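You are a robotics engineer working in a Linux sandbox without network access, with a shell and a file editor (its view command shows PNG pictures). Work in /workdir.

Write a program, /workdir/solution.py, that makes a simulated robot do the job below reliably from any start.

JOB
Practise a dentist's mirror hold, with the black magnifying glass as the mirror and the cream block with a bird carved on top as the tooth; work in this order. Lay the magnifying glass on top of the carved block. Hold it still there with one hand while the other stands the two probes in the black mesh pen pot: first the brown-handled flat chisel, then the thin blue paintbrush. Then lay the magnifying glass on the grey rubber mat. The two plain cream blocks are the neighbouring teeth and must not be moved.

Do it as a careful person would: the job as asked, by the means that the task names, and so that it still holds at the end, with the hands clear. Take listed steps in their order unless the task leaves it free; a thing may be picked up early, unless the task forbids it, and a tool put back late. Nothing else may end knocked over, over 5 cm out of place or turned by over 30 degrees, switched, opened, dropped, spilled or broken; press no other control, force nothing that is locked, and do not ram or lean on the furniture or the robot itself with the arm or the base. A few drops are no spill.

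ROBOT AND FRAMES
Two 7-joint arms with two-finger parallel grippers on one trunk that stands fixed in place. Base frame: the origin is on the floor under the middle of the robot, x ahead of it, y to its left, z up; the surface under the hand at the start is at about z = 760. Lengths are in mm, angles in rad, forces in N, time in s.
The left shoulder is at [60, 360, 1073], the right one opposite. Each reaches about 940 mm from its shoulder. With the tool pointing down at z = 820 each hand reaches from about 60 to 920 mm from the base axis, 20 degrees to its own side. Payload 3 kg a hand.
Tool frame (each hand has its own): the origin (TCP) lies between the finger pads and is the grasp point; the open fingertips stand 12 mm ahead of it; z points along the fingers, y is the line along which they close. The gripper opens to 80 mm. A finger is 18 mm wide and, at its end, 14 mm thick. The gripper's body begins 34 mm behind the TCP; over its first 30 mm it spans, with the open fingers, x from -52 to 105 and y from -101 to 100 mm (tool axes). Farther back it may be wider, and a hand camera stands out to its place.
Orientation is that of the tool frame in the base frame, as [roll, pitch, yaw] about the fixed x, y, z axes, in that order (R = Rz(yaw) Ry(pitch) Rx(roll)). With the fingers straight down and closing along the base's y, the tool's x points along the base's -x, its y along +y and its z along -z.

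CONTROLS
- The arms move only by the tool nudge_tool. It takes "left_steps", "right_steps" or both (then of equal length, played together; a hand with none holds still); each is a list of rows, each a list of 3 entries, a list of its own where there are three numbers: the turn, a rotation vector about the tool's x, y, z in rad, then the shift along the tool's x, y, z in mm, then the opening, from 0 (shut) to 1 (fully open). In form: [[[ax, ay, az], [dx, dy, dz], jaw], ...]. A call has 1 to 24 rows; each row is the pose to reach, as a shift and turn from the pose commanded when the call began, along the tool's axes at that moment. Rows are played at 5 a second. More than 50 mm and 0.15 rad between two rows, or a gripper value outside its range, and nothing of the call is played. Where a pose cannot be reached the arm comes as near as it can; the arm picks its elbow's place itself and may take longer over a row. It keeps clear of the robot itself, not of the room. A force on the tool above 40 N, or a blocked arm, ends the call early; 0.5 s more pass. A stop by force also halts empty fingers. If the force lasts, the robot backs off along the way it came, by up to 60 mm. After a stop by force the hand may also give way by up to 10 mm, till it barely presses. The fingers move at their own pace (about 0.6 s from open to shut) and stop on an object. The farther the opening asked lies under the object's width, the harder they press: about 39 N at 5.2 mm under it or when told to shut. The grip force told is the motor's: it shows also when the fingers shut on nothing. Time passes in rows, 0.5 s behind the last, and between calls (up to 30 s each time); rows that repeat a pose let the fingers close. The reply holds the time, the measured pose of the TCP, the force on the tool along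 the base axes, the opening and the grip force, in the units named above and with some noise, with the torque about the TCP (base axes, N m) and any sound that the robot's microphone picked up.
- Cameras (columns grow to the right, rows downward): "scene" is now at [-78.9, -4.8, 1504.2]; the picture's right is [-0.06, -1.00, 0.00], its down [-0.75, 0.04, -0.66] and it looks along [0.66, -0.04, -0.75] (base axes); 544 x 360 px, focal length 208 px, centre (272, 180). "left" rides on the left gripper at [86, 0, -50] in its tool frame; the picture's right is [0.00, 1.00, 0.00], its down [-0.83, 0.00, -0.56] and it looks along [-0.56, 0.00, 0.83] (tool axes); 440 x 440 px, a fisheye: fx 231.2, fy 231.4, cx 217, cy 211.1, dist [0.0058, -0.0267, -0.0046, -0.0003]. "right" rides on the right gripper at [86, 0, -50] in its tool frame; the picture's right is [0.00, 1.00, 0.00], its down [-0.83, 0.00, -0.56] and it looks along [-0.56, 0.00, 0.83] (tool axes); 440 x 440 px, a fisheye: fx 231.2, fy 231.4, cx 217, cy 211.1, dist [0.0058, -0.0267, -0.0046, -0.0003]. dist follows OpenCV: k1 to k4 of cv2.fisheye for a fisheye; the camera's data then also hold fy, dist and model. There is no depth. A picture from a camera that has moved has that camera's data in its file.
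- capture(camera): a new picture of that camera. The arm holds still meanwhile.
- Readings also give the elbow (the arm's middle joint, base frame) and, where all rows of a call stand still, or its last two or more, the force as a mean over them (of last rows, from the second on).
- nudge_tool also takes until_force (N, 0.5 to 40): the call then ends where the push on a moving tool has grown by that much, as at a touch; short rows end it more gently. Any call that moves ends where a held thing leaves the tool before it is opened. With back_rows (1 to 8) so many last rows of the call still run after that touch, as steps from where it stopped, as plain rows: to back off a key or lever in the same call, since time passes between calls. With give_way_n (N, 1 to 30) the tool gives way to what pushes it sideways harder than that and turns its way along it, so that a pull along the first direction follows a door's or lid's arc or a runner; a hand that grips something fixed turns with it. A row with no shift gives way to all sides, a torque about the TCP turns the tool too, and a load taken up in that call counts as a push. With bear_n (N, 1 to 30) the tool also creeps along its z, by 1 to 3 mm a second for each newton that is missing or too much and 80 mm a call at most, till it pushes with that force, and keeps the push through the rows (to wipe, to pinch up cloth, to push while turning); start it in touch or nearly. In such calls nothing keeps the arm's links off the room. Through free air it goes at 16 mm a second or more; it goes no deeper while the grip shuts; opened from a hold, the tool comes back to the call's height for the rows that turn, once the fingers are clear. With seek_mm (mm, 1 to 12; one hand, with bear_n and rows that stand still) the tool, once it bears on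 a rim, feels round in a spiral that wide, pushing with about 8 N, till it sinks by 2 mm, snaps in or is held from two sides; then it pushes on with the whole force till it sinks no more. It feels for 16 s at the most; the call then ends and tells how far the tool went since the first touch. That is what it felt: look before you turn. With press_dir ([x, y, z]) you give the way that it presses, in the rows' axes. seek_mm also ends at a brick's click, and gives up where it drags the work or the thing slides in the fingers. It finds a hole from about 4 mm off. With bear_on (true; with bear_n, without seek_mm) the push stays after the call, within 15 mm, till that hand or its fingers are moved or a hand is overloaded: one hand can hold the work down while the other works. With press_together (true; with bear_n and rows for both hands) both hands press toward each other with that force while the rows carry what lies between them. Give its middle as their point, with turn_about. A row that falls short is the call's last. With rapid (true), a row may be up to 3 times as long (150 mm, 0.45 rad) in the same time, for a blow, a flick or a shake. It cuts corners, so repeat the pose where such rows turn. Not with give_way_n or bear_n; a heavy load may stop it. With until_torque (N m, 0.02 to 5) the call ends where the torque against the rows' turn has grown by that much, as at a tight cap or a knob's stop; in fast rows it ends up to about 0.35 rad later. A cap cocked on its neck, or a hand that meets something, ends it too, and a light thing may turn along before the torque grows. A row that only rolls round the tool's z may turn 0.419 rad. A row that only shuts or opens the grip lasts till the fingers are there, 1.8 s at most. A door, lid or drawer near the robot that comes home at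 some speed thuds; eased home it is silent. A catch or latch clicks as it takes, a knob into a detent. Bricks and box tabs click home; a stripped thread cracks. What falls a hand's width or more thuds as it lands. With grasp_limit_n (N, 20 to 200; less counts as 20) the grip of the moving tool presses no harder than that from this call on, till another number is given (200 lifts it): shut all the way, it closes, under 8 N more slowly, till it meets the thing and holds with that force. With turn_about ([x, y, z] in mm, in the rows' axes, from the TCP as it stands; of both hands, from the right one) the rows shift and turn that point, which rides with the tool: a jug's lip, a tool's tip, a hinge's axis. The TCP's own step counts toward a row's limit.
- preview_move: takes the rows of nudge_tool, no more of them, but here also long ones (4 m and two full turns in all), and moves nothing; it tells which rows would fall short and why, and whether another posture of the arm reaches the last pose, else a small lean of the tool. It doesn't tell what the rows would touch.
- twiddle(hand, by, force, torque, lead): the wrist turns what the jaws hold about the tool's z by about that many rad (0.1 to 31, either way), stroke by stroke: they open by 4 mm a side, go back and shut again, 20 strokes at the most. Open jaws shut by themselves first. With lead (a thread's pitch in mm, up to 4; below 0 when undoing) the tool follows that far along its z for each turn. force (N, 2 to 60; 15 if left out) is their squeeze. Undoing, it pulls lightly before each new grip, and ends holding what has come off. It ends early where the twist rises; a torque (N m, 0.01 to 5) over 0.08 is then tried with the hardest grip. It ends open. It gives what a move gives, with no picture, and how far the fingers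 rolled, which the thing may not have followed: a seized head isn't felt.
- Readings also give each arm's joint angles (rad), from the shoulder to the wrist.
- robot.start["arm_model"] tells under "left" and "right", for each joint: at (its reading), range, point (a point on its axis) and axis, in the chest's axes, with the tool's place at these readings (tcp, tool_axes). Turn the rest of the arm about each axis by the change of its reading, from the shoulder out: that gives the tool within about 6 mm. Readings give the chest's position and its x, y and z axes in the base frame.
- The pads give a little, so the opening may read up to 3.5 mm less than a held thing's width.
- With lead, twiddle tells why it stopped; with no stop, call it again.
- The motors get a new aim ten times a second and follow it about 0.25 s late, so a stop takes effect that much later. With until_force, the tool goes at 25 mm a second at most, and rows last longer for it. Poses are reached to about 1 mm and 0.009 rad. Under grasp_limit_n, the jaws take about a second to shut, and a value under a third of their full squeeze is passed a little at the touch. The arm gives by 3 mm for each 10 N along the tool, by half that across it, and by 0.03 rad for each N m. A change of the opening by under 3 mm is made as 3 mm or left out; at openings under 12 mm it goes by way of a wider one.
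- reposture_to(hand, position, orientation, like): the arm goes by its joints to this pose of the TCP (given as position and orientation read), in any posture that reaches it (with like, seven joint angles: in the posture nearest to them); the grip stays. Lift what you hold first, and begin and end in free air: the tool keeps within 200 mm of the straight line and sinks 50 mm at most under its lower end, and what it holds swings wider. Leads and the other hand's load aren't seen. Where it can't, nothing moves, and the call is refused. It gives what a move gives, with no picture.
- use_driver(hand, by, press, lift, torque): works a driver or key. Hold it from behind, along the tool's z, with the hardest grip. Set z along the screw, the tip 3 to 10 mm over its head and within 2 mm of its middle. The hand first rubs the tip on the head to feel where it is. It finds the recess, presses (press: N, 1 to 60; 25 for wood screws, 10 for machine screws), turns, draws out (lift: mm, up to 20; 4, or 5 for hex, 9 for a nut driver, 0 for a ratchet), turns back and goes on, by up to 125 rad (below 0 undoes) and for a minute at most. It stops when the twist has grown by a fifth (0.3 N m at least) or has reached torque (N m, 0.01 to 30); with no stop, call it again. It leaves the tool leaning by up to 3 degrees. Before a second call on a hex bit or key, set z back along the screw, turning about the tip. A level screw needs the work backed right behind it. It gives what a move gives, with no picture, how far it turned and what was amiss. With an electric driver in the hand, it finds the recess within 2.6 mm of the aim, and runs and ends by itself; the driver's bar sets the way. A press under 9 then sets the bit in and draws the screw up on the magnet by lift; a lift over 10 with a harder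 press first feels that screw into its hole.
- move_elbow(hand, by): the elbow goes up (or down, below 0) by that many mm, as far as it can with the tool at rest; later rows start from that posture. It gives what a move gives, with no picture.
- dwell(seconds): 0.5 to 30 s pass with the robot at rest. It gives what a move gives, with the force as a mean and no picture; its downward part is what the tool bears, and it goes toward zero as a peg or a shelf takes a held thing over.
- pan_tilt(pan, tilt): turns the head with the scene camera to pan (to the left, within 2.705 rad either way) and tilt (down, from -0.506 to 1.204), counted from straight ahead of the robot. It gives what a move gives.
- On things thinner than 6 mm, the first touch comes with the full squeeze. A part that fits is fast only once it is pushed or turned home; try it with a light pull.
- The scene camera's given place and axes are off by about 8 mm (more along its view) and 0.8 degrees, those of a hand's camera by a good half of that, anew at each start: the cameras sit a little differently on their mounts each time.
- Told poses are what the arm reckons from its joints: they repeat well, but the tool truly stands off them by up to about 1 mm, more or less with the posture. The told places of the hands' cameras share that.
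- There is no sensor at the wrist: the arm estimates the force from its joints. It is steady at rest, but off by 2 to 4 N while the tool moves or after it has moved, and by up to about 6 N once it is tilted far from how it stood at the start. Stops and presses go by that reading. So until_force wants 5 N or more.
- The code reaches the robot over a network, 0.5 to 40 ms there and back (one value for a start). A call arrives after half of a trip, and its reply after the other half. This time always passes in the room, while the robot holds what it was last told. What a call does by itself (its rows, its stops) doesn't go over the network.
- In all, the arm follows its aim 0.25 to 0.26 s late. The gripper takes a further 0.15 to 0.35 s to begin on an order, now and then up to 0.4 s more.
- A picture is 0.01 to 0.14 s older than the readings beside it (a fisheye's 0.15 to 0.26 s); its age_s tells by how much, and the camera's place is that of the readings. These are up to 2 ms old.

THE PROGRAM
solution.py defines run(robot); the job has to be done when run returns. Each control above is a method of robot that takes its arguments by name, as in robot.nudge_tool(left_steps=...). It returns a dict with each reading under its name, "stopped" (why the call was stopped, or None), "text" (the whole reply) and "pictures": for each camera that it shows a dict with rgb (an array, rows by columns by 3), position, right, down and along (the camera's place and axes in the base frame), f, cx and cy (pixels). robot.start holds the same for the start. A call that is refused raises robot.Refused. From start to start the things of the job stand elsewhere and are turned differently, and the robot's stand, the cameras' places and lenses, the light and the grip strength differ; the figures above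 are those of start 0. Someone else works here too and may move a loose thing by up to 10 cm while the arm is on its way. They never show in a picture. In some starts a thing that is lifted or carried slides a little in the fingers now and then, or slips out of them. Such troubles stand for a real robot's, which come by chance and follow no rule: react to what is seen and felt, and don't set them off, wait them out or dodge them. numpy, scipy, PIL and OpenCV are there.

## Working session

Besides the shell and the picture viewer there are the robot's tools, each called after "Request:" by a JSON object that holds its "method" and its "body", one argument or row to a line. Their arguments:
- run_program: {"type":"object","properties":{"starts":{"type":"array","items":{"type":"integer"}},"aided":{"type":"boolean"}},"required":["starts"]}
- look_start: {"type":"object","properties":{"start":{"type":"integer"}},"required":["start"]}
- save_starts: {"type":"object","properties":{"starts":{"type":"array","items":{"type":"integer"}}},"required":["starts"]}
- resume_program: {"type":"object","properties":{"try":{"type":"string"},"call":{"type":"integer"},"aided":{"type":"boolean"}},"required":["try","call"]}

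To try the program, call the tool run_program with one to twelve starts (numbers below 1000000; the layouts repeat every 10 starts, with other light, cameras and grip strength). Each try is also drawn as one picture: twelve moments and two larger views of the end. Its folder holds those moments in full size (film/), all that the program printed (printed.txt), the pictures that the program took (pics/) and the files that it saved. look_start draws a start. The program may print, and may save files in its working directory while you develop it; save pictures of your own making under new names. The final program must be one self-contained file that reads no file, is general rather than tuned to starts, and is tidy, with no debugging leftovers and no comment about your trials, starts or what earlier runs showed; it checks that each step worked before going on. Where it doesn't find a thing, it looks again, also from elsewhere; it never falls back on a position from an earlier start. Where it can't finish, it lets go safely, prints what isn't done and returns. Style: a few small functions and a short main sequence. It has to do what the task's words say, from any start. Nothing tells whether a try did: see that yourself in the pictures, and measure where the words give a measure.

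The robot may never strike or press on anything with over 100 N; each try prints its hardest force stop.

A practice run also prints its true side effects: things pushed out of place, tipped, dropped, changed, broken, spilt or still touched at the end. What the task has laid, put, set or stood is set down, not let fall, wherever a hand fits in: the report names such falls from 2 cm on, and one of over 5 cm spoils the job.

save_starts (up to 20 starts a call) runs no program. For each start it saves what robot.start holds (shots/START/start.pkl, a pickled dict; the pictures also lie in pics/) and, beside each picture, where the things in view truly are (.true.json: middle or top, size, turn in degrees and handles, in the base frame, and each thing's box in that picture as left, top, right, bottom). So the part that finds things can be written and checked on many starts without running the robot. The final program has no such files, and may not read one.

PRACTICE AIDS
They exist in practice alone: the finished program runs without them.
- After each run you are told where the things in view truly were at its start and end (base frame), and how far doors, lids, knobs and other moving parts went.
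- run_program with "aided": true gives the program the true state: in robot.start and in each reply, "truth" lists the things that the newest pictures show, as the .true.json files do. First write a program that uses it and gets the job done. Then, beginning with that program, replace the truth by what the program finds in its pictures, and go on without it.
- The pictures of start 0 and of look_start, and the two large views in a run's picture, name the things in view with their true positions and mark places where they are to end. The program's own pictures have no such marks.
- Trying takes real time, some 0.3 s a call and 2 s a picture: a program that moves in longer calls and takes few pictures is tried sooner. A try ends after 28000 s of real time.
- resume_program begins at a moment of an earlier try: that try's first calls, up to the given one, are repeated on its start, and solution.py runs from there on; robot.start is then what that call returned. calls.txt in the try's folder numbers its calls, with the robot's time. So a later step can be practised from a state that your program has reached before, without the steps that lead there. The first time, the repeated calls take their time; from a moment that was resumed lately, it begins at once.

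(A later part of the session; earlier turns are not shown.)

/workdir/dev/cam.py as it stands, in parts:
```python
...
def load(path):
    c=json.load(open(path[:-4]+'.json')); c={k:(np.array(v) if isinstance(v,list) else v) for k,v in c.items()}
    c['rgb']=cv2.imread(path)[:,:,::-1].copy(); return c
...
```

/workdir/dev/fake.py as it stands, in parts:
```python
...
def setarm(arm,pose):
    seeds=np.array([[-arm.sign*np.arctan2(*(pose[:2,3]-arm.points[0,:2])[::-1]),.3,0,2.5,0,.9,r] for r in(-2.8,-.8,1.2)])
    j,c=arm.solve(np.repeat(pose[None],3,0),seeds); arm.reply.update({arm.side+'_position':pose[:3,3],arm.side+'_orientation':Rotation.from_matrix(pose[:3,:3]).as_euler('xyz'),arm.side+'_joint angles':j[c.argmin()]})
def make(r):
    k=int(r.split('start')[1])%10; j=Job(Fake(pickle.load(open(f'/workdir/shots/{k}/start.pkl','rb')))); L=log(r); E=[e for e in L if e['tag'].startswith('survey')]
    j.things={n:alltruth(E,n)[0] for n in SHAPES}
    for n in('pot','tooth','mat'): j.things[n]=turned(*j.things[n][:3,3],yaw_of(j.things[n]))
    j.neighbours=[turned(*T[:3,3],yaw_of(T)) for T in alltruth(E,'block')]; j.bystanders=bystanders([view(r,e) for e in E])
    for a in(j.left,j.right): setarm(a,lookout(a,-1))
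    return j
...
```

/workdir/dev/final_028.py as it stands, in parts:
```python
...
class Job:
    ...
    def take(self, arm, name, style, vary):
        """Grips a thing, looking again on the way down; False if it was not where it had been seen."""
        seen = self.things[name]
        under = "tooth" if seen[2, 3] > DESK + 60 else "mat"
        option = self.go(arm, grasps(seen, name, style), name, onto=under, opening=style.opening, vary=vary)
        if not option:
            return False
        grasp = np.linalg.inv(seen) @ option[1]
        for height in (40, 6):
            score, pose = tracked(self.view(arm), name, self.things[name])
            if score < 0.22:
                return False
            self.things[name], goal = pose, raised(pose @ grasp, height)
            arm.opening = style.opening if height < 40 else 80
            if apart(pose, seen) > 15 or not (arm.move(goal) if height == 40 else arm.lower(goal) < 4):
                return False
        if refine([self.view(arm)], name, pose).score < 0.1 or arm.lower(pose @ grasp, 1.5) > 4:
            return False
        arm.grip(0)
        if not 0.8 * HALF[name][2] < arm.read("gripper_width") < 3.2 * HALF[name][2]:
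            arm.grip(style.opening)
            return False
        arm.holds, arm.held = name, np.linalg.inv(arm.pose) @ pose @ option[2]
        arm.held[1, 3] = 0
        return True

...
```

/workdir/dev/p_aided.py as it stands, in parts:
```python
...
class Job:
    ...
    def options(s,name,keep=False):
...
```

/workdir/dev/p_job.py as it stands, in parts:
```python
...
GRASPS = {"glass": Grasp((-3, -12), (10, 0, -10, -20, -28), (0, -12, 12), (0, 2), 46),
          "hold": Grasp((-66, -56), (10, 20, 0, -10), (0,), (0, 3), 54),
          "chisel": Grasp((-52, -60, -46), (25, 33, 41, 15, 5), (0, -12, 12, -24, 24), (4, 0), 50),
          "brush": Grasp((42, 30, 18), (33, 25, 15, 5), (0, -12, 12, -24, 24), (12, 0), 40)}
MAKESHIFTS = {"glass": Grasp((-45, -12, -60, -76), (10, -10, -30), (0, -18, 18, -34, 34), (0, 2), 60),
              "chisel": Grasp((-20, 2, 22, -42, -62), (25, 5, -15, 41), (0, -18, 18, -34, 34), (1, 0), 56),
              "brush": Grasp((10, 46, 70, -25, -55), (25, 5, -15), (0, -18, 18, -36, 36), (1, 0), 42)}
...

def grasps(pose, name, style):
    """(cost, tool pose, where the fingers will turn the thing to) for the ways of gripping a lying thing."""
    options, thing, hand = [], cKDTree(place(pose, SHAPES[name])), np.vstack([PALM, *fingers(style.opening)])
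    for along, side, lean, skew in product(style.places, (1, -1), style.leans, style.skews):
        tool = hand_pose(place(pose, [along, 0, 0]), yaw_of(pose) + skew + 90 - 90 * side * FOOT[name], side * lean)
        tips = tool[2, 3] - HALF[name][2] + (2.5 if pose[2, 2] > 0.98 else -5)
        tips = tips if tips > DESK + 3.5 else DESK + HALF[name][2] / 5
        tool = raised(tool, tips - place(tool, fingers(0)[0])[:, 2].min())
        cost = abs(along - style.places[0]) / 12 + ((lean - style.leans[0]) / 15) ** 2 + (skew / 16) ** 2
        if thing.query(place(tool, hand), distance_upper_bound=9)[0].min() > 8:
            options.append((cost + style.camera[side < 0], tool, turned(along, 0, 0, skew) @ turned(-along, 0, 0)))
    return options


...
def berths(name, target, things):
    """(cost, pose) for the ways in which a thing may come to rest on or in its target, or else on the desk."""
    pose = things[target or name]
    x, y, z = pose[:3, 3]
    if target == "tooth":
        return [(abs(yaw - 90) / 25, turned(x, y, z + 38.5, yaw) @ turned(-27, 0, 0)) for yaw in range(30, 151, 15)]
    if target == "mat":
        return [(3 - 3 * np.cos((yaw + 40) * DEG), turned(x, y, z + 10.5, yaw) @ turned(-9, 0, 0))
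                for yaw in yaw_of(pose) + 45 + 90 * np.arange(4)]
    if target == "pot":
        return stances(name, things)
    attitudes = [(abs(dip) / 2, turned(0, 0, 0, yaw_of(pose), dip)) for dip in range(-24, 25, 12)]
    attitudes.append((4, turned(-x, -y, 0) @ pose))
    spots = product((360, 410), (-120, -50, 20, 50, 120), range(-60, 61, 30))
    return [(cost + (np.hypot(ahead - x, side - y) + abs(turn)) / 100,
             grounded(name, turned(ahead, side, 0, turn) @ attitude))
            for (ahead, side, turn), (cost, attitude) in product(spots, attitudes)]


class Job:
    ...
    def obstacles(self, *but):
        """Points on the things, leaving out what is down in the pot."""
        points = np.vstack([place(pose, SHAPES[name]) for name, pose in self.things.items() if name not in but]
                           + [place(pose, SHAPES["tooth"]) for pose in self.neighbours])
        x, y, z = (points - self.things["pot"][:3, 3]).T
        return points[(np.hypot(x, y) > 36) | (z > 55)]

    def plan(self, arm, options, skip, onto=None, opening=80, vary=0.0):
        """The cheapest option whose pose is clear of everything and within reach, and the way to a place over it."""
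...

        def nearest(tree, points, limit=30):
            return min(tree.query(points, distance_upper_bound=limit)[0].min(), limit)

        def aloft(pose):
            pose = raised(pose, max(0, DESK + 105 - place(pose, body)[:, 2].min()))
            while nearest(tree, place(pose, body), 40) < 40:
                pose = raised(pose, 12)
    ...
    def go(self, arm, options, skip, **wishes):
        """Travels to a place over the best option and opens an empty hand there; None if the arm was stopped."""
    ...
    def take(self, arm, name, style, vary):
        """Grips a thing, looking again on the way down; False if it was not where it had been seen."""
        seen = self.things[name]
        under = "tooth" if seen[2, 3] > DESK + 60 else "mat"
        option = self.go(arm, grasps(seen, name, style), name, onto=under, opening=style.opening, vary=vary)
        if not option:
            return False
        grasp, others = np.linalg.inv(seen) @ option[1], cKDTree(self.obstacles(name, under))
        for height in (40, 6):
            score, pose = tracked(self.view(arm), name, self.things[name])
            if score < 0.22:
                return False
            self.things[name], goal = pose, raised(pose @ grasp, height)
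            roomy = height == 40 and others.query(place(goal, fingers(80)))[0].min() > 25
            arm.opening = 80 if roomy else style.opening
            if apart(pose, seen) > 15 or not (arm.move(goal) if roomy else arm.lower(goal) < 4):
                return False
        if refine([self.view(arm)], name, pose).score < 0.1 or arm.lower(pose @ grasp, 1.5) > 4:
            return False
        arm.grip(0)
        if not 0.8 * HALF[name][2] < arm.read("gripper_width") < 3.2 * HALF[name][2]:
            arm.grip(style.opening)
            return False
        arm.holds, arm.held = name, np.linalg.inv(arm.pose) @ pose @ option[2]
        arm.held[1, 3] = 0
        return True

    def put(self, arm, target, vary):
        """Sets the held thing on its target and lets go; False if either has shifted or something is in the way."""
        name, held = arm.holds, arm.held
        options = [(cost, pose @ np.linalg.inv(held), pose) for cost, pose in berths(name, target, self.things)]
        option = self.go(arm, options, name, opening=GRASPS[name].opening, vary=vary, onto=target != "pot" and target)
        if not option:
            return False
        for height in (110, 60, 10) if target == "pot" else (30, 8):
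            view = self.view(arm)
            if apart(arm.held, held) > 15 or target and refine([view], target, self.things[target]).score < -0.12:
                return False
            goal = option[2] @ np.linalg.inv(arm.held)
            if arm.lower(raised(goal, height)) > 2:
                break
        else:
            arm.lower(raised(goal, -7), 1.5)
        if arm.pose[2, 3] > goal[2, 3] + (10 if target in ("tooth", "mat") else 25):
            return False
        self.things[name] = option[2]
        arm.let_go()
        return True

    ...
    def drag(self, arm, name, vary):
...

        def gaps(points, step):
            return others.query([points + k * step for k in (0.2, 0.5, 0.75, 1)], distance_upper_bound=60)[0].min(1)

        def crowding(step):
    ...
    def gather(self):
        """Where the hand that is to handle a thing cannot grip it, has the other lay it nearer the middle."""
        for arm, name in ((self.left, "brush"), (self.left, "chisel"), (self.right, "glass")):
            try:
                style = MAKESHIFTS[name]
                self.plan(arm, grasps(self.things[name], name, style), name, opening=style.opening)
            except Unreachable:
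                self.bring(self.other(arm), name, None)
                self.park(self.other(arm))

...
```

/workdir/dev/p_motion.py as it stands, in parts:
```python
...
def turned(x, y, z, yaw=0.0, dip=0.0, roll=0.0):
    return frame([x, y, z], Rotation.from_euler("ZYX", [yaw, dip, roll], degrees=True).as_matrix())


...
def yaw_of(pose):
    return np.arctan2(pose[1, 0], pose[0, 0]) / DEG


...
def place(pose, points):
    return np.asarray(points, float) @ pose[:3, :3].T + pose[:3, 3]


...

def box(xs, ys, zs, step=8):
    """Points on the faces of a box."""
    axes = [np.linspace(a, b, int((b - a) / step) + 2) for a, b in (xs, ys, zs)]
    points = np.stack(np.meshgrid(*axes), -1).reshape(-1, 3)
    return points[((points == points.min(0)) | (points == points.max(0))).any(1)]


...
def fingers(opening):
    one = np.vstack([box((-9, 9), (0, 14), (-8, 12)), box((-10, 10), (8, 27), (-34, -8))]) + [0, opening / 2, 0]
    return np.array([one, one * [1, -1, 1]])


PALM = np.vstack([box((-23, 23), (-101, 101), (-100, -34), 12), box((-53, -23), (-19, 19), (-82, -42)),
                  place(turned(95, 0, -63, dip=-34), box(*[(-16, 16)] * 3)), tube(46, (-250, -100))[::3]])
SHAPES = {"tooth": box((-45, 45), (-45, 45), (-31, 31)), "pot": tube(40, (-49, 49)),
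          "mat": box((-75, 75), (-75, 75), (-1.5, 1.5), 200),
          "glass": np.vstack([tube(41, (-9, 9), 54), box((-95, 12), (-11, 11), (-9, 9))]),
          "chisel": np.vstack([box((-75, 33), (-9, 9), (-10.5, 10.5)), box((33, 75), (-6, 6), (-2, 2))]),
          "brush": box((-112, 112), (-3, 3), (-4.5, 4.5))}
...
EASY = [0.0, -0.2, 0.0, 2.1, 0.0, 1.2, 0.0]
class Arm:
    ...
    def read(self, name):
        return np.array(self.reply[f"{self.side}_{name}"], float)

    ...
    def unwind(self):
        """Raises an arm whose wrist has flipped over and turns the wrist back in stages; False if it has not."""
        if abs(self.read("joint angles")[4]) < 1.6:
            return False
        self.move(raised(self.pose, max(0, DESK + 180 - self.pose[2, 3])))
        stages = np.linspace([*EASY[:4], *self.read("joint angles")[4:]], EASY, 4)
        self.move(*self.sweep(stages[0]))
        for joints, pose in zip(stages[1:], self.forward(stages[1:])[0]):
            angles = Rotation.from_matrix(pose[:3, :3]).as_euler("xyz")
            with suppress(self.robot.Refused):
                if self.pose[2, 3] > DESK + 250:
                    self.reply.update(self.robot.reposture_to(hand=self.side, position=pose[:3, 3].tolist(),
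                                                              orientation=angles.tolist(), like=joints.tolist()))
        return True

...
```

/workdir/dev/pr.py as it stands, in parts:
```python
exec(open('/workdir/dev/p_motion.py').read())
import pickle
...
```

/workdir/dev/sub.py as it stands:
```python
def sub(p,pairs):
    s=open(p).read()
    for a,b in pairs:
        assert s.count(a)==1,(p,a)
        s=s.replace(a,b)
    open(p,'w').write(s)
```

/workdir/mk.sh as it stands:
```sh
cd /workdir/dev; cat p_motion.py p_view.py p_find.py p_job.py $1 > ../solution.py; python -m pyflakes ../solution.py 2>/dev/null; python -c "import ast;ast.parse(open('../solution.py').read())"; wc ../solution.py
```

Request:
{"method": "resume_program", "body": {
  "try": "030_start116",
  "call": 225,
  "aided": true
}}

```text
start 116: the program ran to its end; ended at 772 s after 508 calls; force stops 0; side effects: none; picture: runs/034_start116/film.png
truly, at the start (base frame, mm): magnifying glass middle [274.0, -140.0, 769.0], turned 123.0 degrees; carved bird block middle [465.0, -59.0, 791.0], turned -145.0 degrees; flat chisel middle [509.0, 71.0, 771.0], turned -25.0 degrees; pen pot middle [359.0, 316.0, 809.0], turned 73.0 degrees; art brush middle [362.0, 131.0, 765.0], turned -80.0 degrees; rubber carving mat middle [530.0, -285.0, 761.0], turned -87.0 degrees; plain basswood block middle [680.0, 50.0, 791.0], turned -90.0 degrees; plain basswood block middle [639.0, -133.0, 791.0], turned 49.0 degrees; alt key middle [740.0, 322.0, 776.0], slid to -0.0 (shut 0.0, open 3.0); function key middle [727.0, 342.0, 776.0], slid to -0.0 (shut 0.0, open 3.0); space bar middle [779.0, 262.0, 776.0], slid to -0.0 (shut 0.0, open 3.0); letter x key middle [763.0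, 322.0, 778.0], slid to -0.0 (shut 0.0, open 3.0); letter c key middle [773.0, 306.0, 778.0], slid to -0.0 (shut 0.0, open 3.0); control key middle [715.0, 362.0, 776.0], slid to -0.0 (shut 0.0, open 3.0); letter z key middle [752.0, 338.0, 778.0], slid to -0.0 (shut 0.0, open 3.0); letter v key middle [783.0, 290.0, 778.0], slid to -0.0 (shut 0.0, open 3.0)
truly, at the end (base frame, mm): magnifying glass middle [524.0, -281.0, 772.0], turned -40.0 degrees; carved bird block middle [485.0, -56.0, 791.0], turned -159.0 degrees; flat chisel middle [370.0, 310.0, 835.0], turned 141.0 degrees; pen pot middle [359.0, 320.0, 809.0], turned 69.0 degrees; art brush middle [346.0, 291.0, 857.0], turned -99.0 degrees; rubber carving mat middle [530.0, -285.0, 761.0], turned -87.0 degrees; plain basswood block middle [680.0, 50.0, 791.0], turned -90.0 degrees; plain basswood block middle [639.0, -133.0, 791.0], turned 49.0 degrees; sanding block middle [515.0, 385.0, 775.0], turned -10.0 degrees; source knob middle [632.0, -489.0, 822.0], turned to 0.0 degrees (shut 0.0, open 70.0); volume knob middle [635.0, -545.0, 822.0], turned to 0.0 degrees (shut 0.0, open 270.0); wide gouge middle [490.0, 555.0, 776.0], turned -88.0 degrees; narrow gouge middle [532.0, 555.0, 776.0], turned -92.0 degrees; amplifier middle [650.0, -500.0, 787.0], turned -90.0 degrees; speaker plug middle [677.0, -552.0, 826.0], turned -90.0 degrees; tool tray middle [535.0, 555.0, 771.0], turned -90.0 degrees
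truly, parts that move: alt key slides from 0 (shut) to 3 (open) mm: -0 at the start, -0 to -0 on the way, -0 at the end; function key slides from 0 (shut) to 3 (open) mm: -0 at the start, -0 to -0 on the way, -0 at the end; space bar slides from 0 (shut) to 3 (open) mm: -0 at the start, -0 to -0 on the way, -0 at the end; letter x key slides from 0 (shut) to 3 (open) mm: -0 at the start, -0 to -0 on the way, -0 at the end; letter c key slides from 0 (shut) to 3 (open) mm: -0 at the start, -0 to -0 on the way, -0 at the end; control key slides from 0 (shut) to 3 (open) mm: -0 at the start, -0 to -0 on the way, -0 at the end; letter z key slides from 0 (shut) to 3 (open) mm: -0 at the start, -0 to -0 on the way, -0 at the end; letter v key slides from 0 (shut) to 3 (open) mm: -0 at the start, -0 to -0 on the way, -0 at the end
```

```bash
cd /workdir && grep -v -E 'check|tracked' runs/034_start116/dbg.txt | head -44 | cut -c1-125
```

```text
   !! unreachable left None 96 295.9
   !! unwind True [-0.5 -0.1  0.9  2.9 -2.5 -0.  -0.5] [ 0.  -0.2  0.   2.1 -0.   1.2  0. ] 306.5 None
   anywhere chisel 0.84 [330. 229. 770.] err [ 2.  1. -0.] yaw 0
seek left chisel [] None t 314.2 w 79.8 #1 [330. 229. 770.] err [ 2.  1. -0.] yaw 0
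   plan cost 1.1 gap 14.9 by 172 heading 167
take left chisel [] True t 334.0 w 20.5 #4 [327. 226. 770.] err [-1. -2. -0.] yaw 0
   slid chisel #5 [ 0.6 -0.3  4.2] 6.1 err [-2. -2.  3.] yaw -1
   !! unreachable left chisel 36 336.3
   !! unwind True [-0.4 -0.1  0.7  2.9 -2.4 -0.1 -0.6] [ 0.  -0.2 -0.   2.1 -2.5 -0.6 -0.5] 341.1 None
   plan cost 1.6 gap 20.7 by 67 heading 159
   touch 7.3 above
put left chisel ['pot'] True t 365.4 w 80.2 #8 [354. 323. 838.] 
   anywhere chisel 0.92 [374. 310. 839.] err [ 4. -1.  4.] yaw -2
seek left chisel [] None t 376.3 w 80.2 #10 [374. 310. 839.] err [ 4. -1.  4.] yaw -2
   plan cost 1.4 gap 35.5 by 53 heading -86
take left brush [] False t 382.7 w 80.2 #11 [352.  15. 764.] err [ 1. -2.  2.] yaw 0
   anywhere brush 1.03 [351.  17. 764.] err [ 0. -0.  2.] yaw 1
seek left brush [] None t 393.7 w 80.2 #13 [351.  17. 764.] err [ 0. -0.  2.] yaw 1
   !! unreachable left brush 117 393.7
   !! unwind False [ 0.2 -0.1  0.7  2.6  0.3  0.6  1.7] [ 0.2 -0.1  0.7  2.6  0.3  0.6  1.7] 393.7 None
   plan cost 8.5 gap 60.5 by 76 heading -61
take left brush [] True t 410.7 w 4.6 #16 [351.  17. 764.] err [0. 0. 2.] yaw 1
   plan cost 0.1 gap 25.8 by 70 heading -79
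   touch 6.8 above
put left brush [None] True t 429.5 w 80.2 #19 [360.  20. 764.] 
   anywhere brush 1.02 [362.  20. 764.] err [-0. -0.  2.] yaw 1
seek left brush [] None t 438.2 w 80.2 #21 [362.  20. 764.] err [-0. -0.  2.] yaw 1
   !! unreachable left brush 117 438.2
   !! unwind False [ 0.5 -0.1  0.4  2.6 -0.   0.5 -2.8] [ 0.5 -0.1  0.4  2.6 -0.   0.5 -2.8] 438.2 None
   plan cost 7.2 gap 57.0 by 70 heading -79
take left brush [] True t 455.2 w 4.6 #24 [363.  19. 764.] err [ 1. -1.  2.] yaw 1
   plan cost 0.0 gap 25.6 by 70 heading -79
   touch 7.1 above
put left brush [None] True t 473.3 w 80.2 #27 [360.  20. 764.] 
   anywhere brush 1.03 [361.  21. 764.] err [-0. -1.  2.] yaw 0
seek left brush [] None t 481.9 w 80.2 #29 [361.  21. 764.] err [-0. -1.  2.] yaw 0
   !! unreachable left brush 117 481.9
   !! unwind False [ 0.5 -0.1  0.3  2.6 -0.   0.5 -2.8] [ 0.5 -0.1  0.3  2.6 -0.   0.5 -2.8] 481.9 None
   plan cost 7.2 gap 59.1 by 72 heading -79
take left brush [] True t 499.2 w 4.6 #32 [362.  21. 764.] err [ 1. -1.  2.] yaw 1
   plan cost 0.0 gap 24.8 by 71 heading -78
   touch 6.6 above
put left brush [None] True t 517.0 w 80.2 #35 [360.  20. 764.] 
   anywhere brush 1.02 [362.  18. 764.] err [-1. -1.  2.] yaw 0
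```

```bash
cd /workdir && grep -v -E 'check|tracked|unwind False|anywhere|seek' runs/034_start116/dbg.txt | tail -n +27 | cut -c1-110; python - <<'E'
import pickle,numpy as np
L=pickle.load(open('/workdir/runs/034_start116/log.pkl','rb')); last={}
for k,e in enumerate(L):
    for t in e['truth']:
        if t['name'] in('carved bird block','magnifying glass'):
            c=np.round(t['centre']).tolist()
            if t['name'] not in last or np.abs(np.subtract(c,last[t['name']])).max()>1: print(k,e['time'],e['tag'],t['name'][:6],c,e['pose'][:3,3].round())
            last[t['name']]=c
E
```

```text
take left brush [] True t 499.2 w 4.6 #32 [362.  21. 764.] err [ 1. -1.  2.] yaw 1
   plan cost 0.0 gap 24.8 by 71 heading -78
   touch 6.6 above
put left brush [None] True t 517.0 w 80.2 #35 [360.  20. 764.] 
   !! unreachable left brush 117 525.5
   plan cost 7.2 gap 56.7 by 70 heading -78
take left brush [] True t 542.0 w 4.6 #40 [363.  18. 764.] err [ 0. -1.  2.] yaw 0
   plan cost 0.0 gap 24.3 by 71 heading -78
   DROPPED the brush slipped from the fingers 551.1 [349.  74. 804.]
   !! unreachable left brush 117 562.7
   plan cost 7.2 gap 57.3 by 70 heading -78
take left brush [] True t 579.7 w 4.6 #47 [363.  18. 764.] err [ 1. -0.  2.] yaw 0
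   plan cost 0.0 gap 24.1 by 73 heading -78
   touch 7.0 above
put left brush [None] True t 597.5 w 80.2 #50 [360.  20. 764.] 
   !! unreachable left brush 117 606.1
   plan cost 7.2 gap 60.4 by 73 heading -77
take left brush [] True t 623.2 w 4.6 #55 [362.  21. 764.] err [-0. -0.  2.] yaw 1
   plan cost 0.6 gap 37.3 by 49 heading -107
   touch 6.8 above
put left brush [None] True t 641.8 w 80.2 #58 [360.  50. 764.] 
   plan cost 7.7 gap 9.6 by 24 heading -82
take left brush [] True t 661.6 w 8.0 #63 [361.  48. 764.] err [-1. -2.  2.] yaw 1
   plan cost 5.1 gap 9.5 by 76 heading -81
   slid brush #65 [ 0.5  0.  -4.4] 14.7 err [-1.  3. -2.] yaw -4
   slid brush #66 [ 0.1  0.  -2.1] 6.4 err [-0.  1. -3.] yaw -156
put left brush ['pot'] False t 675.6 w 8.0 #66 [361.  48. 764.] 
   slid brush #67 [ 0.2 -0.   2.6] 7.5 err [-1.  2.  3.] yaw -0
   plan cost 5.5 gap 8.2 by 79 heading -100
   slid brush #70 [ 0.1 -0.  -1.8] 5.3 err [ 0.  3. -7.] yaw -171
put left brush ['pot'] True t 710.5 w 80.2 #71 [339. 323. 875.] 
   plan cost 0.0 gap 47.8 by 51 heading 92
take right glass [] True t 736.7 w 16.7 #76 [469. -88. 830.] err [ 2. -1.  2.] yaw -1
   plan cost 0.0 gap 40.8 by 36 heading -41
   touch 8.8 above
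put right glass ['mat'] True t 757.5 w 79.8 #79 [ 523. -280.  772.] 
neighbours [[680.0, 50.0], [639.0, -133.0]] cpu 61
0 311.6 seek:chisel::250 magnif [468.0, -87.0, 829.0] [354. 230. 921.]
0 311.6 seek:chisel::250 carved [465.0, -59.0, 791.0] [354. 230. 921.]
17 413.0 carry:brush:None: carved [485.0, -57.0, 791.0] [341.  71. 833.]
77 739.6 carry:glass:mat: magnif [471.0, -192.0, 849.0] [ 471. -195.  857.]
78 745.5 put:glass:mat:30 magnif [523.0, -281.0, 873.0] [ 520. -278.  881.]
79 750.0 put:glass:mat:8 magnif [524.0, -281.0, 801.0] [ 521. -278.  809.]
80 762.2 seek:glass::250 magnif [524.0, -281.0, 772.0] [ 503. -314.  920.]
```

```bash
cd /workdir && python - <<'E'
import pickle,numpy as np
L=pickle.load(open('/workdir/runs/034_start116/log.pkl','rb'))
for k in (13,14,15,16,17):
    print(k,L[k]['time'],L[k]['tag'],[(t['name'][:6],np.round(t['centre']).tolist(),t['yaw']) for t in L[k]['truth'] if t['name'] in('carved bird block','art brush')])
import sys
sys.path.insert(0,'dev')
from sub import sub
sub('dev/p_job.py',[
('''def grasps(pose, name, style):
    """(cost, tool pose, where the fingers will turn the thing to) for the ways of gripping a lying thing."""
''','''def grasps(pose, name, style, others):
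    """(cost, tool pose, how the fingers will swing the thing) for the ways of gripping a thing among others."""
'''),
('''        if thing.query(place(tool, hand), distance_upper_bound=9)[0].min() > 8:
            options.append((cost + style.camera[side < 0], tool, turned(along, 0, 0, skew) @ turned(-along, 0, 0)))
''','''        swing = turned(along, 0, 0, skew) @ turned(-along, 0, 0)
        if nearest(thing, place(tool, hand), 9) > 8 and (not skew or nearest(others, place(pose @ swing, shape)) > 6):
            options.append((cost + style.camera[side < 0], tool, swing))
'''),
('''    options, thing, hand = [], cKDTree(place(pose, SHAPES[name])), np.vstack([PALM, *fingers(style.opening)])
''','''    options, shape = [], SHAPES[name]
    thing, hand = cKDTree(place(pose, shape)), np.vstack([PALM, *fingers(style.opening)])
'''),
('''        def nearest(tree, points, limit=30):
            return min(tree.query(points, distance_upper_bound=limit)[0].min(), limit)

''',''),
('''        option = self.go(arm, grasps(seen, name, style), name, onto=under, opening=style.opening, vary=vary)
''','''        others = cKDTree(self.obstacles(name, under))
        option = self.go(arm, grasps(seen, name, style, others), name, onto=under, opening=style.opening, vary=vary)
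'''),
('''        grasp, others = np.linalg.inv(seen) @ option[1], cKDTree(self.obstacles(name, under))
''','''        grasp = np.linalg.inv(seen) @ option[1]
'''),
('others.query(place(goal, fingers(80)))[0].min() > 25','nearest(others, place(goal, fingers(80))) > 25'),
('''                style = MAKESHIFTS[name]
                self.plan(arm, grasps(self.things[name], name, style), name, opening=style.opening)
''','''                style, others = MAKESHIFTS[name], cKDTree(self.obstacles(name, "mat"))
                self.plan(arm, grasps(self.things[name], name, style, others), name, opening=style.opening)
'''),
('''    return [(cost + (np.hypot(ahead - x, side - y) + abs(turn)) / 100,
''','''    return [(cost + abs(side - (-120 if name == "glass" else 120)) / 70 + abs(turn) / 100,
'''),
('''        option = self.go(arm, options, name, opening=GRASPS[name].opening, vary=vary, onto=target != "pot" and target)
''','''        option = self.go(arm, options, name, onto=target != "pot" and target, opening=GRASPS[name].opening,
                         vary=vary if target else 2)
'''),
('''        def gaps(points, step):
            return others.query([points + k * step for k in (0.2, 0.5, 0.75, 1)], distance_upper_bound=60)[0].min(1)
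''','''        def gaps(points, step):
            return np.array([nearest(others, points + share * step, 60) for share in (0.2, 0.5, 0.75, 1)])
'''),
])
sub('dev/p_motion.py',[
('''def box(xs, ys, zs, step=8):''','''def nearest(tree, points, limit=30):
    """The gap between the points and those of a tree, up to a limit."""
    return min(tree.query(points, distance_upper_bound=limit)[0].min(), limit)


def box(xs, ys, zs, step=8):'''),
('''        stages = np.linspace([*EASY[:4], *self.read("joint angles")[4:]], EASY, 4)
''','''        twist, bend, roll = self.read("joint angles")[4:]
        stages = np.linspace([*EASY[:4], twist, max(bend, -0.2), roll], EASY, 4)
''')])
E
cat > dev/rp8.py <<'E'
exec(open('/workdir/dev/fake.py').read())
for r in ['011_start10','011_start11']+[f'012_start{i}' for i in range(12,20)]:
    j=make(r); out=r[-1]
    for n,arm in(('glass',j.right),('chisel',j.left),('brush',j.left)):
        if n=='chisel':
            j.things['glass']=G=turned(*j.things['tooth'][:3,3]+[0,0,38.5],90)@turned(-27,0,0)
            setarm(j.right,j.plan(j.right,grasps(G,'glass',GRASPS['hold'],cKDTree(j.obstacles('glass','tooth'))),'glass',onto='tooth',opening=54)[0][1])
        res=[]
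        for others in (cKDTree([[0,0,0]]),cKDTree(j.obstacles(n,'mat'))):
            try: o=j.plan(arm,grasps(j.things[n],n,GRASPS[n],others),n,onto='mat',opening=GRASPS[n].opening)[0]; res.append('%.1f/%.0f'%(o[0],yaw_of(o[2])))
            except Unreachable: res.append('-')
        out+=' %s %s'%(n,res[0] if res[0]==res[1] else res)
    print(out)
E
python dev/rp8.py
```

```text
13 393.7 seek:brush::330 [('carved', [465.0, -59.0, 791.0], -145.0), ('art br', [351.0, 17.0, 763.0], -80.0)]
14 402.3 take:brush::40 [('carved', [465.0, -59.0, 791.0], -145.0), ('art br', [351.0, 17.0, 763.0], -80.0)]
15 404.4 take:brush::6 [('carved', [465.0, -59.0, 791.0], -145.0), ('art br', [351.0, 17.0, 763.0], -80.0)]
16 407.7 take:brush::0 [('carved', [465.0, -59.0, 791.0], -145.0), ('art br', [351.0, 17.0, 763.0], -80.0)]
17 413.0 carry:brush:None: [('carved', [485.0, -57.0, 791.0], -159.0), ('art br', [369.0, 24.0, 823.0], -62.0)]
0 glass 0.0/0 chisel 1.5/-12 brush 7.7/-24
1 glass 1.8/0 chisel 0.4/0 brush 0.0/0
2 glass 1.8/0 chisel 0.0/0 brush 0.8/-12
3 glass 0.0/0 chisel 1.2/-12 brush 0.0/0
4 glass 0.0/0 chisel 3.2/24 brush 6.0/12
5 glass 0.0/0 chisel 1.2/12 brush 0.0/0
6 glass 0.0/0 chisel 1.0/-12 brush 1.4/0
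7 glass 1.8/0 chisel 0.4/0 brush 0.3/0
8 glass 1.8/0 chisel 0.0/0 brush 2.2/-24
9 glass 0.0/0 chisel 0.4/0 brush 0.0/0
```

```bash
cd /workdir && sh mk.sh && awk 'length>120' solution.py; sh mk.sh p_truth.py
```

```text
  997  6521 51355 ../solution.py
 1077  6817 56076 ../solution.py
```

Request:
{"method": "run_program", "body": {
  "starts": [116,23,26,36,37,102],
  "aided": true
}}

```text
start 116: the program ran to its end; ended at 284 s after 223 calls; force stops 0; side effects: none; picture: runs/035_start116/film.png
truly, at the start (base frame, mm): magnifying glass middle [274.0, -140.0, 769.0], turned 123.0 degrees; carved bird block middle [465.0, -59.0, 791.0], turned -145.0 degrees; flat chisel middle [509.0, 71.0, 771.0], turned -25.0 degrees; pen pot middle [359.0, 316.0, 809.0], turned 73.0 degrees; art brush middle [362.0, 131.0, 765.0], turned -80.0 degrees; rubber carving mat middle [530.0, -285.0, 761.0], turned -87.0 degrees; plain basswood block middle [680.0, 50.0, 791.0], turned -90.0 degrees; plain basswood block middle [639.0, -133.0, 791.0], turned 49.0 degrees; alt key middle [740.0, 322.0, 776.0], slid to -0.0 (shut 0.0, open 3.0); function key middle [727.0, 342.0, 776.0], slid to -0.0 (shut 0.0, open 3.0); space bar middle [779.0, 262.0, 776.0], slid to -0.0 (shut 0.0, open 3.0); letter x key middle [763.0, 322.0, 778.0], slid to -0.0 (shut 0.0, open 3.0); letter c key middle [773.0, 306.0, 778.0], slid to -0.0 (shut 0.0, open 3.0); control key middle [715.0, 362.0, 776.0], slid to -0.0 (shut 0.0, open 3.0); letter z key middle [752.0, 338.0, 778.0], slid to -0.0 (shut 0.0, open 3.0); letter v key middle [783.0, 290.0, 778.0], slid to -0.0 (shut 0.0, open 3.0)
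truly, at the end (base frame, mm): magnifying glass middle [524.0, -281.0, 772.0], turned -41.0 degrees; carved bird block middle [465.0, -59.0, 791.0], turned -145.0 degrees; flat chisel middle [340.0, 312.0, 837.0], turned 28.0 degrees; pen pot middle [359.0, 316.0, 809.0], turned 73.0 degrees; art brush middle [340.0, 293.0, 858.0], turned -138.0 degrees; rubber carving mat middle [530.0, -285.0, 761.0], turned -87.0 degrees; plain basswood block middle [680.0, 50.0, 791.0], turned -90.0 degrees; plain basswood block middle [639.0, -133.0, 791.0], turned 49.0 degrees; sanding block middle [515.0, 385.0, 775.0], turned -10.0 degrees; source knob middle [632.0, -489.0, 822.0], turned to 0.0 degrees (shut 0.0, open 70.0); volume knob middle [635.0, -545.0, 822.0], turned to 0.0 degrees (shut 0.0, open 270.0); wide gouge middle [490.0, 555.0, 776.0], turned -88.0 degrees; narrow gouge middle [532.0, 555.0, 776.0], turned -92.0 degrees; amplifier middle [650.0, -500.0, 787.0], turned -90.0 degrees; speaker plug middle [677.0, -552.0, 826.0], turned -90.0 degrees; tool tray middle [535.0, 555.0, 771.0], turned -90.0 degrees
truly, parts that move: alt key slides from 0 (shut) to 3 (open) mm: -0 at the start, -0 to -0 on the way, -0 at the end; function key slides from 0 (shut) to 3 (open) mm: -0 at the start, -0 to -0 on the way, -0 at the end; space bar slides from 0 (shut) to 3 (open) mm: -0 at the start, -0 to -0 on the way, -0 at the end; letter x key slides from 0 (shut) to 3 (open) mm: -0 at the start, -0 to -0 on the way, -0 at the end; letter c key slides from 0 (shut) to 3 (open) mm: -0 at the start, -0 to -0 on the way, -0 at the end; control key slides from 0 (shut) to 3 (open) mm: -0 at the start, -0 to -0 on the way, -0 at the end; letter z key slides from 0 (shut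) to 3 (open) mm: -0 at the start, -0 to -0 on the way, -0 at the end; letter v key slides from 0 (shut) to 3 (open) mm: -0 at the start, -0 to -0 on the way, -0 at the end
The job is done.

start 23: the program ran to its end; ended at 494 s after 425 calls; force stops 0; side effects: none; picture: runs/035_start23/film.png
truly, at the start (base frame, mm): magnifying glass middle [364.0, -72.0, 769.0], turned -22.0 degrees; carved bird block middle [570.0, -87.0, 791.0], turned -180.0 degrees; flat chisel middle [609.0, 21.0, 771.0], turned -25.0 degrees; pen pot middle [441.0, 298.0, 809.0], turned 25.0 degrees; art brush middle [391.0, 100.0, 765.0], turned -31.0 degrees; rubber carving mat middle [630.0, -335.0, 761.0], turned -87.0 degrees; plain basswood block middle [694.0, 155.0, 791.0], turned 1.0 degrees; plain basswood block middle [740.0, -202.0, 791.0], turned 175.0 degrees; sanding block middle [615.0, 335.0, 775.0], turned -10.0 degrees; amplifier power switch middle [729.0, -489.0, 823.0], turned to -22.0 degrees (shut -22.0, open 22.0); eraser middle [780.0, -380.0, 766.0], turned -70.0 degrees; pencil middle [836.0, -271.0, 764.0], turned -87.0 degrees
truly, at the end (base frame, mm): magnifying glass middle [625.0, -340.0, 772.0], turned 49.0 degrees; carved bird block middle [570.0, -87.0, 791.0], turned -179.0 degrees; flat chisel middle [447.0, 305.0, 828.0], turned 175.0 degrees; pen pot middle [442.0, 297.0, 809.0], turned 25.0 degrees; art brush middle [472.0, 289.0, 858.0], turned 3.0 degrees; rubber carving mat middle [630.0, -335.0, 761.0], turned -87.0 degrees; plain basswood block middle [694.0, 155.0, 791.0], turned 1.0 degrees; plain basswood block middle [740.0, -202.0, 791.0], turned 175.0 degrees; sanding block middle [615.0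, 335.0, 775.0], turned -10.0 degrees; wide gouge middle [590.0, 505.0, 776.0], turned -88.0 degrees; narrow gouge middle [632.0, 505.0, 776.0], turned -92.0 degrees; tool tray middle [635.0, 505.0, 771.0], turned -90.0 degrees; source knob middle [732.0, -539.0, 822.0], turned to 0.0 degrees (shut 0.0, open 70.0); volume knob middle [735.0, -595.0, 822.0], turned to 0.0 degrees (shut 0.0, open 270.0)
truly, parts that move: amplifier power switch turns from -22 (shut) to 22 (open) degrees: -22 at the start, -22 to -22 on the way, -22 at the end; function key slides from 0 (shut) to 3 (open) mm: -0 at the start, -0 to -0 on the way, -0 at the end; control key slides from 0 (shut) to 3 (open) mm: -0 at the start, -0 to -0 on the way, -0 at the end; alt key slides from 0 (shut) to 3 (open) mm: -0 at the start, -0 to -0 on the way, -0 at the end; shift key slides from 0 (shut) to 3 (open) mm: -0 at the start, -0 to -0 on the way, -0 at the end; letter z key slides from 0 (shut) to 3 (open) mm: -0 at the start, -0 to -0 on the way, -0 at the end; letter x key slides from 0 (shut) to 3 (open) mm: -0 at the start, -0 to -0 on the way, -0 at the end; space bar slides from 0 (shut) to 3 (open) mm: -0 at the start, -0 to -0 on the way, -0 at the end
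The job is done.

start 26: the program ran to its end; ended at 289 s after 223 calls; force stops 0; side effects: none; picture: runs/035_start26/film.png
truly, at the start (base frame, mm): magnifying glass middle [274.0, -140.0, 769.0], turned 123.0 degrees; carved bird block middle [465.0, -59.0, 791.0], turned -145.0 degrees; flat chisel middle [509.0, 71.0, 771.0], turned -25.0 degrees; pen pot middle [359.0, 316.0, 809.0], turned 73.0 degrees; art brush middle [362.0, 131.0, 765.0], turned -80.0 degrees; rubber carving mat middle [530.0, -285.0, 761.0], turned -87.0 degrees; plain basswood block middle [680.0, 50.0, 791.0], turned -90.0 degrees; plain basswood block middle [639.0, -133.0, 791.0], turned 49.0 degrees; sanding block middle [515.0, 385.0, 775.0], turned -10.0 degrees; amplifier power switch middle [629.0, -439.0, 823.0], turned to -22.0 degrees (shut -22.0, open 22.0); eraser middle [680.0, -330.0, 766.0], turned -70.0 degrees; source knob middle [632.0, -489.0, 822.0], turned to 0.0 degrees (shut 0.0, open 70.0); pencil middle [736.0, -220.0, 764.0], turned -87.0 degrees; control key middle [715.0, 362.0, 776.0], slid to -0.0 (shut 0.0, open 3.0); function key middle [727.0, 342.0, 776.0], slid to -0.0 (shut 0.0, open 3.0); pencil middle [765.0, -220.0, 764.0], turned -92.0 degrees
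truly, at the end (base frame, mm): magnifying glass middle [523.0, -279.0, 772.0], turned -41.0 degrees; carved bird block middle [465.0, -59.0, 791.0], turned -145.0 degrees; flat chisel middle [338.0, 315.0, 838.0], turned 18.0 degrees; pen pot middle [359.0, 316.0, 809.0], turned 73.0 degrees; art brush middle [339.0, 294.0, 857.0], turned -136.0 degrees; rubber carving mat middle [530.0, -285.0, 761.0], turned -87.0 degrees; plain basswood block middle [680.0, 50.0, 791.0], turned -90.0 degrees; plain basswood block middle [639.0, -133.0, 791.0], turned 49.0 degrees; sanding block middle [515.0, 385.0, 775.0], turned -10.0 degrees; source knob middle [632.0, -489.0, 822.0], turned to 0.0 degrees (shut 0.0, open 70.0); volume knob middle [635.0, -545.0, 822.0], turned to 0.0 degrees (shut 0.0, open 270.0); wide gouge middle [490.0, 555.0, 776.0], turned -88.0 degrees; narrow gouge middle [532.0, 555.0, 776.0], turned -92.0 degrees; amplifier middle [650.0, -500.0, 787.0], turned -90.0 degrees; speaker plug middle [677.0, -552.0, 826.0], turned -90.0 degrees; tool tray middle [535.0, 555.0, 771.0], turned -90.0 degrees
truly, parts that move: amplifier power switch turns from -22 (shut) to 22 (open) degrees: -22 at the start, -22 to -22 on the way, -22 at the end; source knob turns from 0 (shut) to 70 (open) degrees: 0 at the start, 0 to 0 on the way, 0 at the end; control key slides from 0 (shut) to 3 (open) mm: -0 at the start, -0 to -0 on the way, -0 at the end; function key slides from 0 (shut) to 3 (open) mm: -0 at the start, -0 to -0 on the way, -0 at the end; volume knob turns from 0 (shut) to 270 (open) degrees: 0 at the start, 0 to 0 on the way, 0 at the end; space bar slides from 0 (shut) to 3 (open) mm: -0 at the start, -0 to -0 on the way, -0 at the end; alt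 key slides from 0 (shut) to 3 (open) mm: -0 at the start, -0 to -0 on the way, -0 at the end; letter b key slides from 0 (shut) to 3 (open) mm: -0 at the start, -0 to -0 on the way, -0 at the end
The job is done.

start 36: the program ran to its end; ended at 263 s after 201 calls; force stops 0; side effects: none; picture: runs/035_start36/film.png
truly, at the start (base frame, mm): magnifying glass middle [274.0, -140.0, 769.0], turned 123.0 degrees; carved bird block middle [465.0, -59.0, 791.0], turned -145.0 degrees; flat chisel middle [509.0, 71.0, 771.0], turned -25.0 degrees; pen pot middle [359.0, 316.0, 809.0], turned 73.0 degrees; art brush middle [362.0, 131.0, 765.0], turned -80.0 degrees; rubber carving mat middle [530.0, -285.0, 761.0], turned -87.0 degrees; plain basswood block middle [680.0, 50.0, 791.0], turned -90.0 degrees; plain basswood block middle [639.0, -133.0, 791.0], turned 49.0 degrees; amplifier power switch middle [629.0, -439.0, 823.0], turned to -22.0 degrees (shut -22.0, open 22.0); eraser middle [680.0, -330.0, 766.0], turned -70.0 degrees; pencil middle [736.0, -220.0, 764.0], turned -87.0 degrees; alt key middle [740.0, 322.0, 776.0], slid to -0.0 (shut 0.0, open 3.0); space bar middle [779.0, 262.0, 776.0], slid to -0.0 (shut 0.0, open 3.0); function key middle [727.0, 342.0, 776.0], slid to -0.0 (shut 0.0, open 3.0); pencil middle [765.0, -220.0, 764.0], turned -92.0 degrees; sanding block middle [515.0, 385.0, 775.0], turned -10.0 degrees
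truly, at the end (base frame, mm): magnifying glass middle [525.0, -283.0, 772.0], turned -41.0 degrees; carved bird block middle [465.0, -59.0, 791.0], turned -145.0 degrees; flat chisel middle [364.0, 315.0, 827.0], turned 172.0 degrees; pen pot middle [360.0, 316.0, 809.0], turned 73.0 degrees; art brush middle [329.0, 326.0, 860.0], turned 132.0 degrees; rubber carving mat middle [530.0, -285.0, 761.0], turned -87.0 degrees; plain basswood block middle [680.0, 50.0, 791.0], turned -90.0 degrees; plain basswood block middle [639.0, -133.0, 791.0], turned 49.0 degrees; sanding block middle [515.0, 385.0, 775.0], turned -10.0 degrees; source knob middle [632.0, -489.0, 822.0], turned to 0.0 degrees (shut 0.0, open 70.0); volume knob middle [635.0, -545.0, 822.0], turned to 0.0 degrees (shut 0.0, open 270.0); wide gouge middle [490.0, 555.0, 776.0], turned -88.0 degrees; narrow gouge middle [532.0, 555.0, 776.0], turned -92.0 degrees; amplifier middle [650.0, -500.0, 787.0], turned -90.0 degrees; tool tray middle [535.0, 555.0, 771.0], turned -90.0 degrees; eraser middle [680.0, -330.0, 766.0], turned -70.0 degrees
truly, parts that move: amplifier power switch turns from -22 (shut) to 22 (open) degrees: -22 at the start, -22 to -22 on the way, -22 at the end; alt key slides from 0 (shut) to 3 (open) mm: -0 at the start, -0 to -0 on the way, -0 at the end; space bar slides from 0 (shut) to 3 (open) mm: -0 at the start, -0 to -0 on the way, -0 at the end; function key slides from 0 (shut) to 3 (open) mm: -0 at the start, -0 to -0 on the way, -0 at the end; source knob turns from 0 (shut) to 70 (open) degrees: 0 at the start, 0 to 0 on the way, 0 at the end; letter b key slides from 0 (shut) to 3 (open) mm: -0 at the start, -0 to -0 on the way, -0 at the end; letter v key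 slides from 0 (shut) to 3 (open) mm: -0 at the start, -0 to -0 on the way, -0 at the end; letter n key slides from 0 (shut) to 3 (open) mm: -0 at the start, -0 to -0 on the way, -0 at the end
The job is done.

start 37: the program ran to its end; ended at 284 s after 220 calls; force stops 0; side effects: none; picture: runs/035_start37/film.png
truly, at the start (base frame, mm): magnifying glass middle [350.0, -445.0, 769.0], turned -72.0 degrees; carved bird block middle [526.0, -181.0, 791.0], turned -171.0 degrees; flat chisel middle [559.0, 71.0, 771.0], turned -25.0 degrees; pen pot middle [411.0, 263.0, 809.0], turned 100.0 degrees; art brush middle [383.0, 23.0, 765.0], turned -53.0 degrees; rubber carving mat middle [585.0, -321.0, 761.0], turned -178.0 degrees; plain basswood block middle [730.0, 50.0, 791.0], turned -90.0 degrees; plain basswood block middle [693.0, -122.0, 791.0], turned 112.0 degrees; amplifier power switch middle [679.0, -439.0, 823.0], turned to -22.0 degrees (shut -22.0, open 22.0); source knob middle [682.0, -489.0, 822.0], turned to 0.0 degrees (shut 0.0, open 70.0); volume knob middle [685.0, -545.0, 822.0], turned to 0.0 degrees (shut 0.0, open 270.0); amplifier middle [700.0, -500.0, 787.0], turned -90.0 degrees; speaker plug middle [727.0, -552.0, 826.0], turned -90.0 degrees; space bar middle [829.0, 262.0, 776.0], slid to -0.0 (shut 0.0, open 3.0); alt key middle [790.0, 322.0, 776.0], slid to -0.0 (shut 0.0, open 3.0); function key middle [777.0, 342.0, 776.0], slid to -0.0 (shut 0.0, open 3.0)
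truly, at the end (base frame, mm): magnifying glass middle [577.0, -328.0, 772.0], turned 45.0 degrees; carved bird block middle [527.0, -181.0, 791.0], turned -171.0 degrees; flat chisel middle [416.0, 267.0, 827.0], turned 176.0 degrees; pen pot middle [411.0, 263.0, 809.0], turned 100.0 degrees; art brush middle [384.0, 278.0, 859.0], turned 128.0 degrees; rubber carving mat middle [585.0, -321.0, 761.0], turned -178.0 degrees; plain basswood block middle [730.0, 50.0, 791.0], turned -90.0 degrees; plain basswood block middle [693.0, -122.0, 791.0], turned 112.0 degrees; sanding block middle [565.0, 385.0, 775.0], turned -10.0 degrees; source knob middle [682.0, -489.0, 822.0], turned to 0.0 degrees (shut 0.0, open 70.0); wide gouge middle [540.0, 555.0, 776.0], turned -88.0 degrees; narrow gouge middle [582.0, 555.0, 776.0], turned -92.0 degrees; volume knob middle [685.0, -545.0, 822.0], turned to 0.0 degrees (shut 0.0, open 270.0); tool tray middle [585.0, 555.0, 771.0], turned -90.0 degrees; amplifier middle [700.0, -500.0, 787.0], turned -90.0 degrees; eraser middle [730.0, -330.0, 766.0], turned -70.0 degrees
truly, parts that move: amplifier power switch turns from -22 (shut) to 22 (open) degrees: -22 at the start, -22 to -22 on the way, -22 at the end; source knob turns from 0 (shut) to 70 (open) degrees: 0 at the start, 0 to 0 on the way, 0 at the end; volume knob turns from 0 (shut) to 270 (open) degrees: 0 at the start, 0 to 0 on the way, 0 at the end; space bar slides from 0 (shut) to 3 (open) mm: -0 at the start, -0 to -0 on the way, -0 at the end; alt key slides from 0 (shut) to 3 (open) mm: -0 at the start, -0 to -0 on the way, -0 at the end; function key slides from 0 (shut) to 3 (open) mm: -0 at the start, -0 to -0 on the way, -0 at the end; letter c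 key slides from 0 (shut) to 3 (open) mm: -0 at the start, -0 to -0 on the way, -0 at the end; control key slides from 0 (shut) to 3 (open) mm: -0 at the start, -0 to -0 on the way, -0 at the end
The job is done.

start 102: the program ran to its end; ended at 293 s after 227 calls; force stops 0; side effects: none; picture: runs/035_start102/film.png
truly, at the start (base frame, mm): magnifying glass middle [324.0, -206.0, 769.0], turned 103.0 degrees; carved bird block middle [568.0, -98.0, 791.0], turned 87.0 degrees; flat chisel middle [609.0, 121.0, 771.0], turned -25.0 degrees; pen pot middle [321.0, 378.0, 809.0], turned -92.0 degrees; art brush middle [449.0, 8.0, 765.0], turned 108.0 degrees; rubber carving mat middle [538.0, -284.0, 761.0], turned -82.0 degrees; plain basswood block middle [780.0, 100.0, 791.0], turned -90.0 degrees; plain basswood block middle [696.0, -92.0, 791.0], turned 23.0 degrees; sanding block middle [615.0, 435.0, 775.0], turned -10.0 degrees; alt key middle [840.0, 372.0, 776.0], slid to -0.0 (shut 0.0, open 3.0); space bar middle [879.0, 311.0, 776.0], slid to -0.0 (shut 0.0, open 3.0); function key middle [827.0, 392.0, 776.0], slid to -0.0 (shut 0.0, open 3.0); control key middle [815.0, 412.0, 776.0], slid to -0.0 (shut 0.0, open 3.0); letter c key middle [873.0, 356.0, 778.0], slid to -0.0 (shut 0.0, open 3.0); letter x key middle [863.0, 372.0, 778.0], slid to -0.0 (shut 0.0, open 3.0); letter v key middle [883.0, 340.0, 778.0], slid to -0.0 (shut 0.0, open 3.0)
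truly, at the end (base frame, mm): magnifying glass middle [530.0, -278.0, 772.0], turned -37.0 degrees; carved bird block middle [568.0, -98.0, 791.0], turned 87.0 degrees; flat chisel middle [309.0, 362.0, 837.0], turned 62.0 degrees; pen pot middle [321.0, 378.0, 809.0], turned -92.0 degrees; art brush middle [319.0, 347.0, 857.0], turned -101.0 degrees; rubber carving mat middle [538.0, -284.0, 761.0], turned -82.0 degrees; plain basswood block middle [780.0, 100.0, 791.0], turned -90.0 degrees; plain basswood block middle [696.0, -92.0, 791.0], turned 23.0 degrees; sanding block middle [615.0, 435.0, 775.0], turned -10.0 degrees; source knob middle [732.0, -439.0, 822.0], turned to 0.0 degrees (shut 0.0, open 70.0); volume knob middle [735.0, -495.0, 822.0], turned to 0.0 degrees (shut 0.0, open 270.0); wide gouge middle [590.0, 605.0, 776.0], turned -88.0 degrees; amplifier middle [750.0, -450.0, 787.0], turned -90.0 degrees; narrow gouge middle [632.0, 605.0, 776.0], turned -92.0 degrees; speaker plug middle [777.0, -503.0, 826.0], turned -90.0 degrees; tool tray middle [635.0, 605.0, 771.0], turned -90.0 degrees
truly, parts that move: alt key slides from 0 (shut) to 3 (open) mm: -0 at the start, -0 to -0 on the way, -0 at the end; space bar slides from 0 (shut) to 3 (open) mm: -0 at the start, -0 to -0 on the way, -0 at the end; function key slides from 0 (shut) to 3 (open) mm: -0 at the start, -0 to -0 on the way, -0 at the end; control key slides from 0 (shut) to 3 (open) mm: -0 at the start, -0 to -0 on the way, -0 at the end; letter c key slides from 0 (shut) to 3 (open) mm: -0 at the start, -0 to -0 on the way, -0 at the end; letter x key slides from 0 (shut) to 3 (open) mm: -0 at the start, -0 to -0 on the way, -0 at the end; letter v key slides from 0 (shut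) to 3 (open) mm: -0 at the start, -0 to -0 on the way, -0 at the end; amplifier power switch turns from -22 (shut) to 22 (open) degrees: -22 at the start, -22 to -22 on the way, -22 at the end
The job is done.
```

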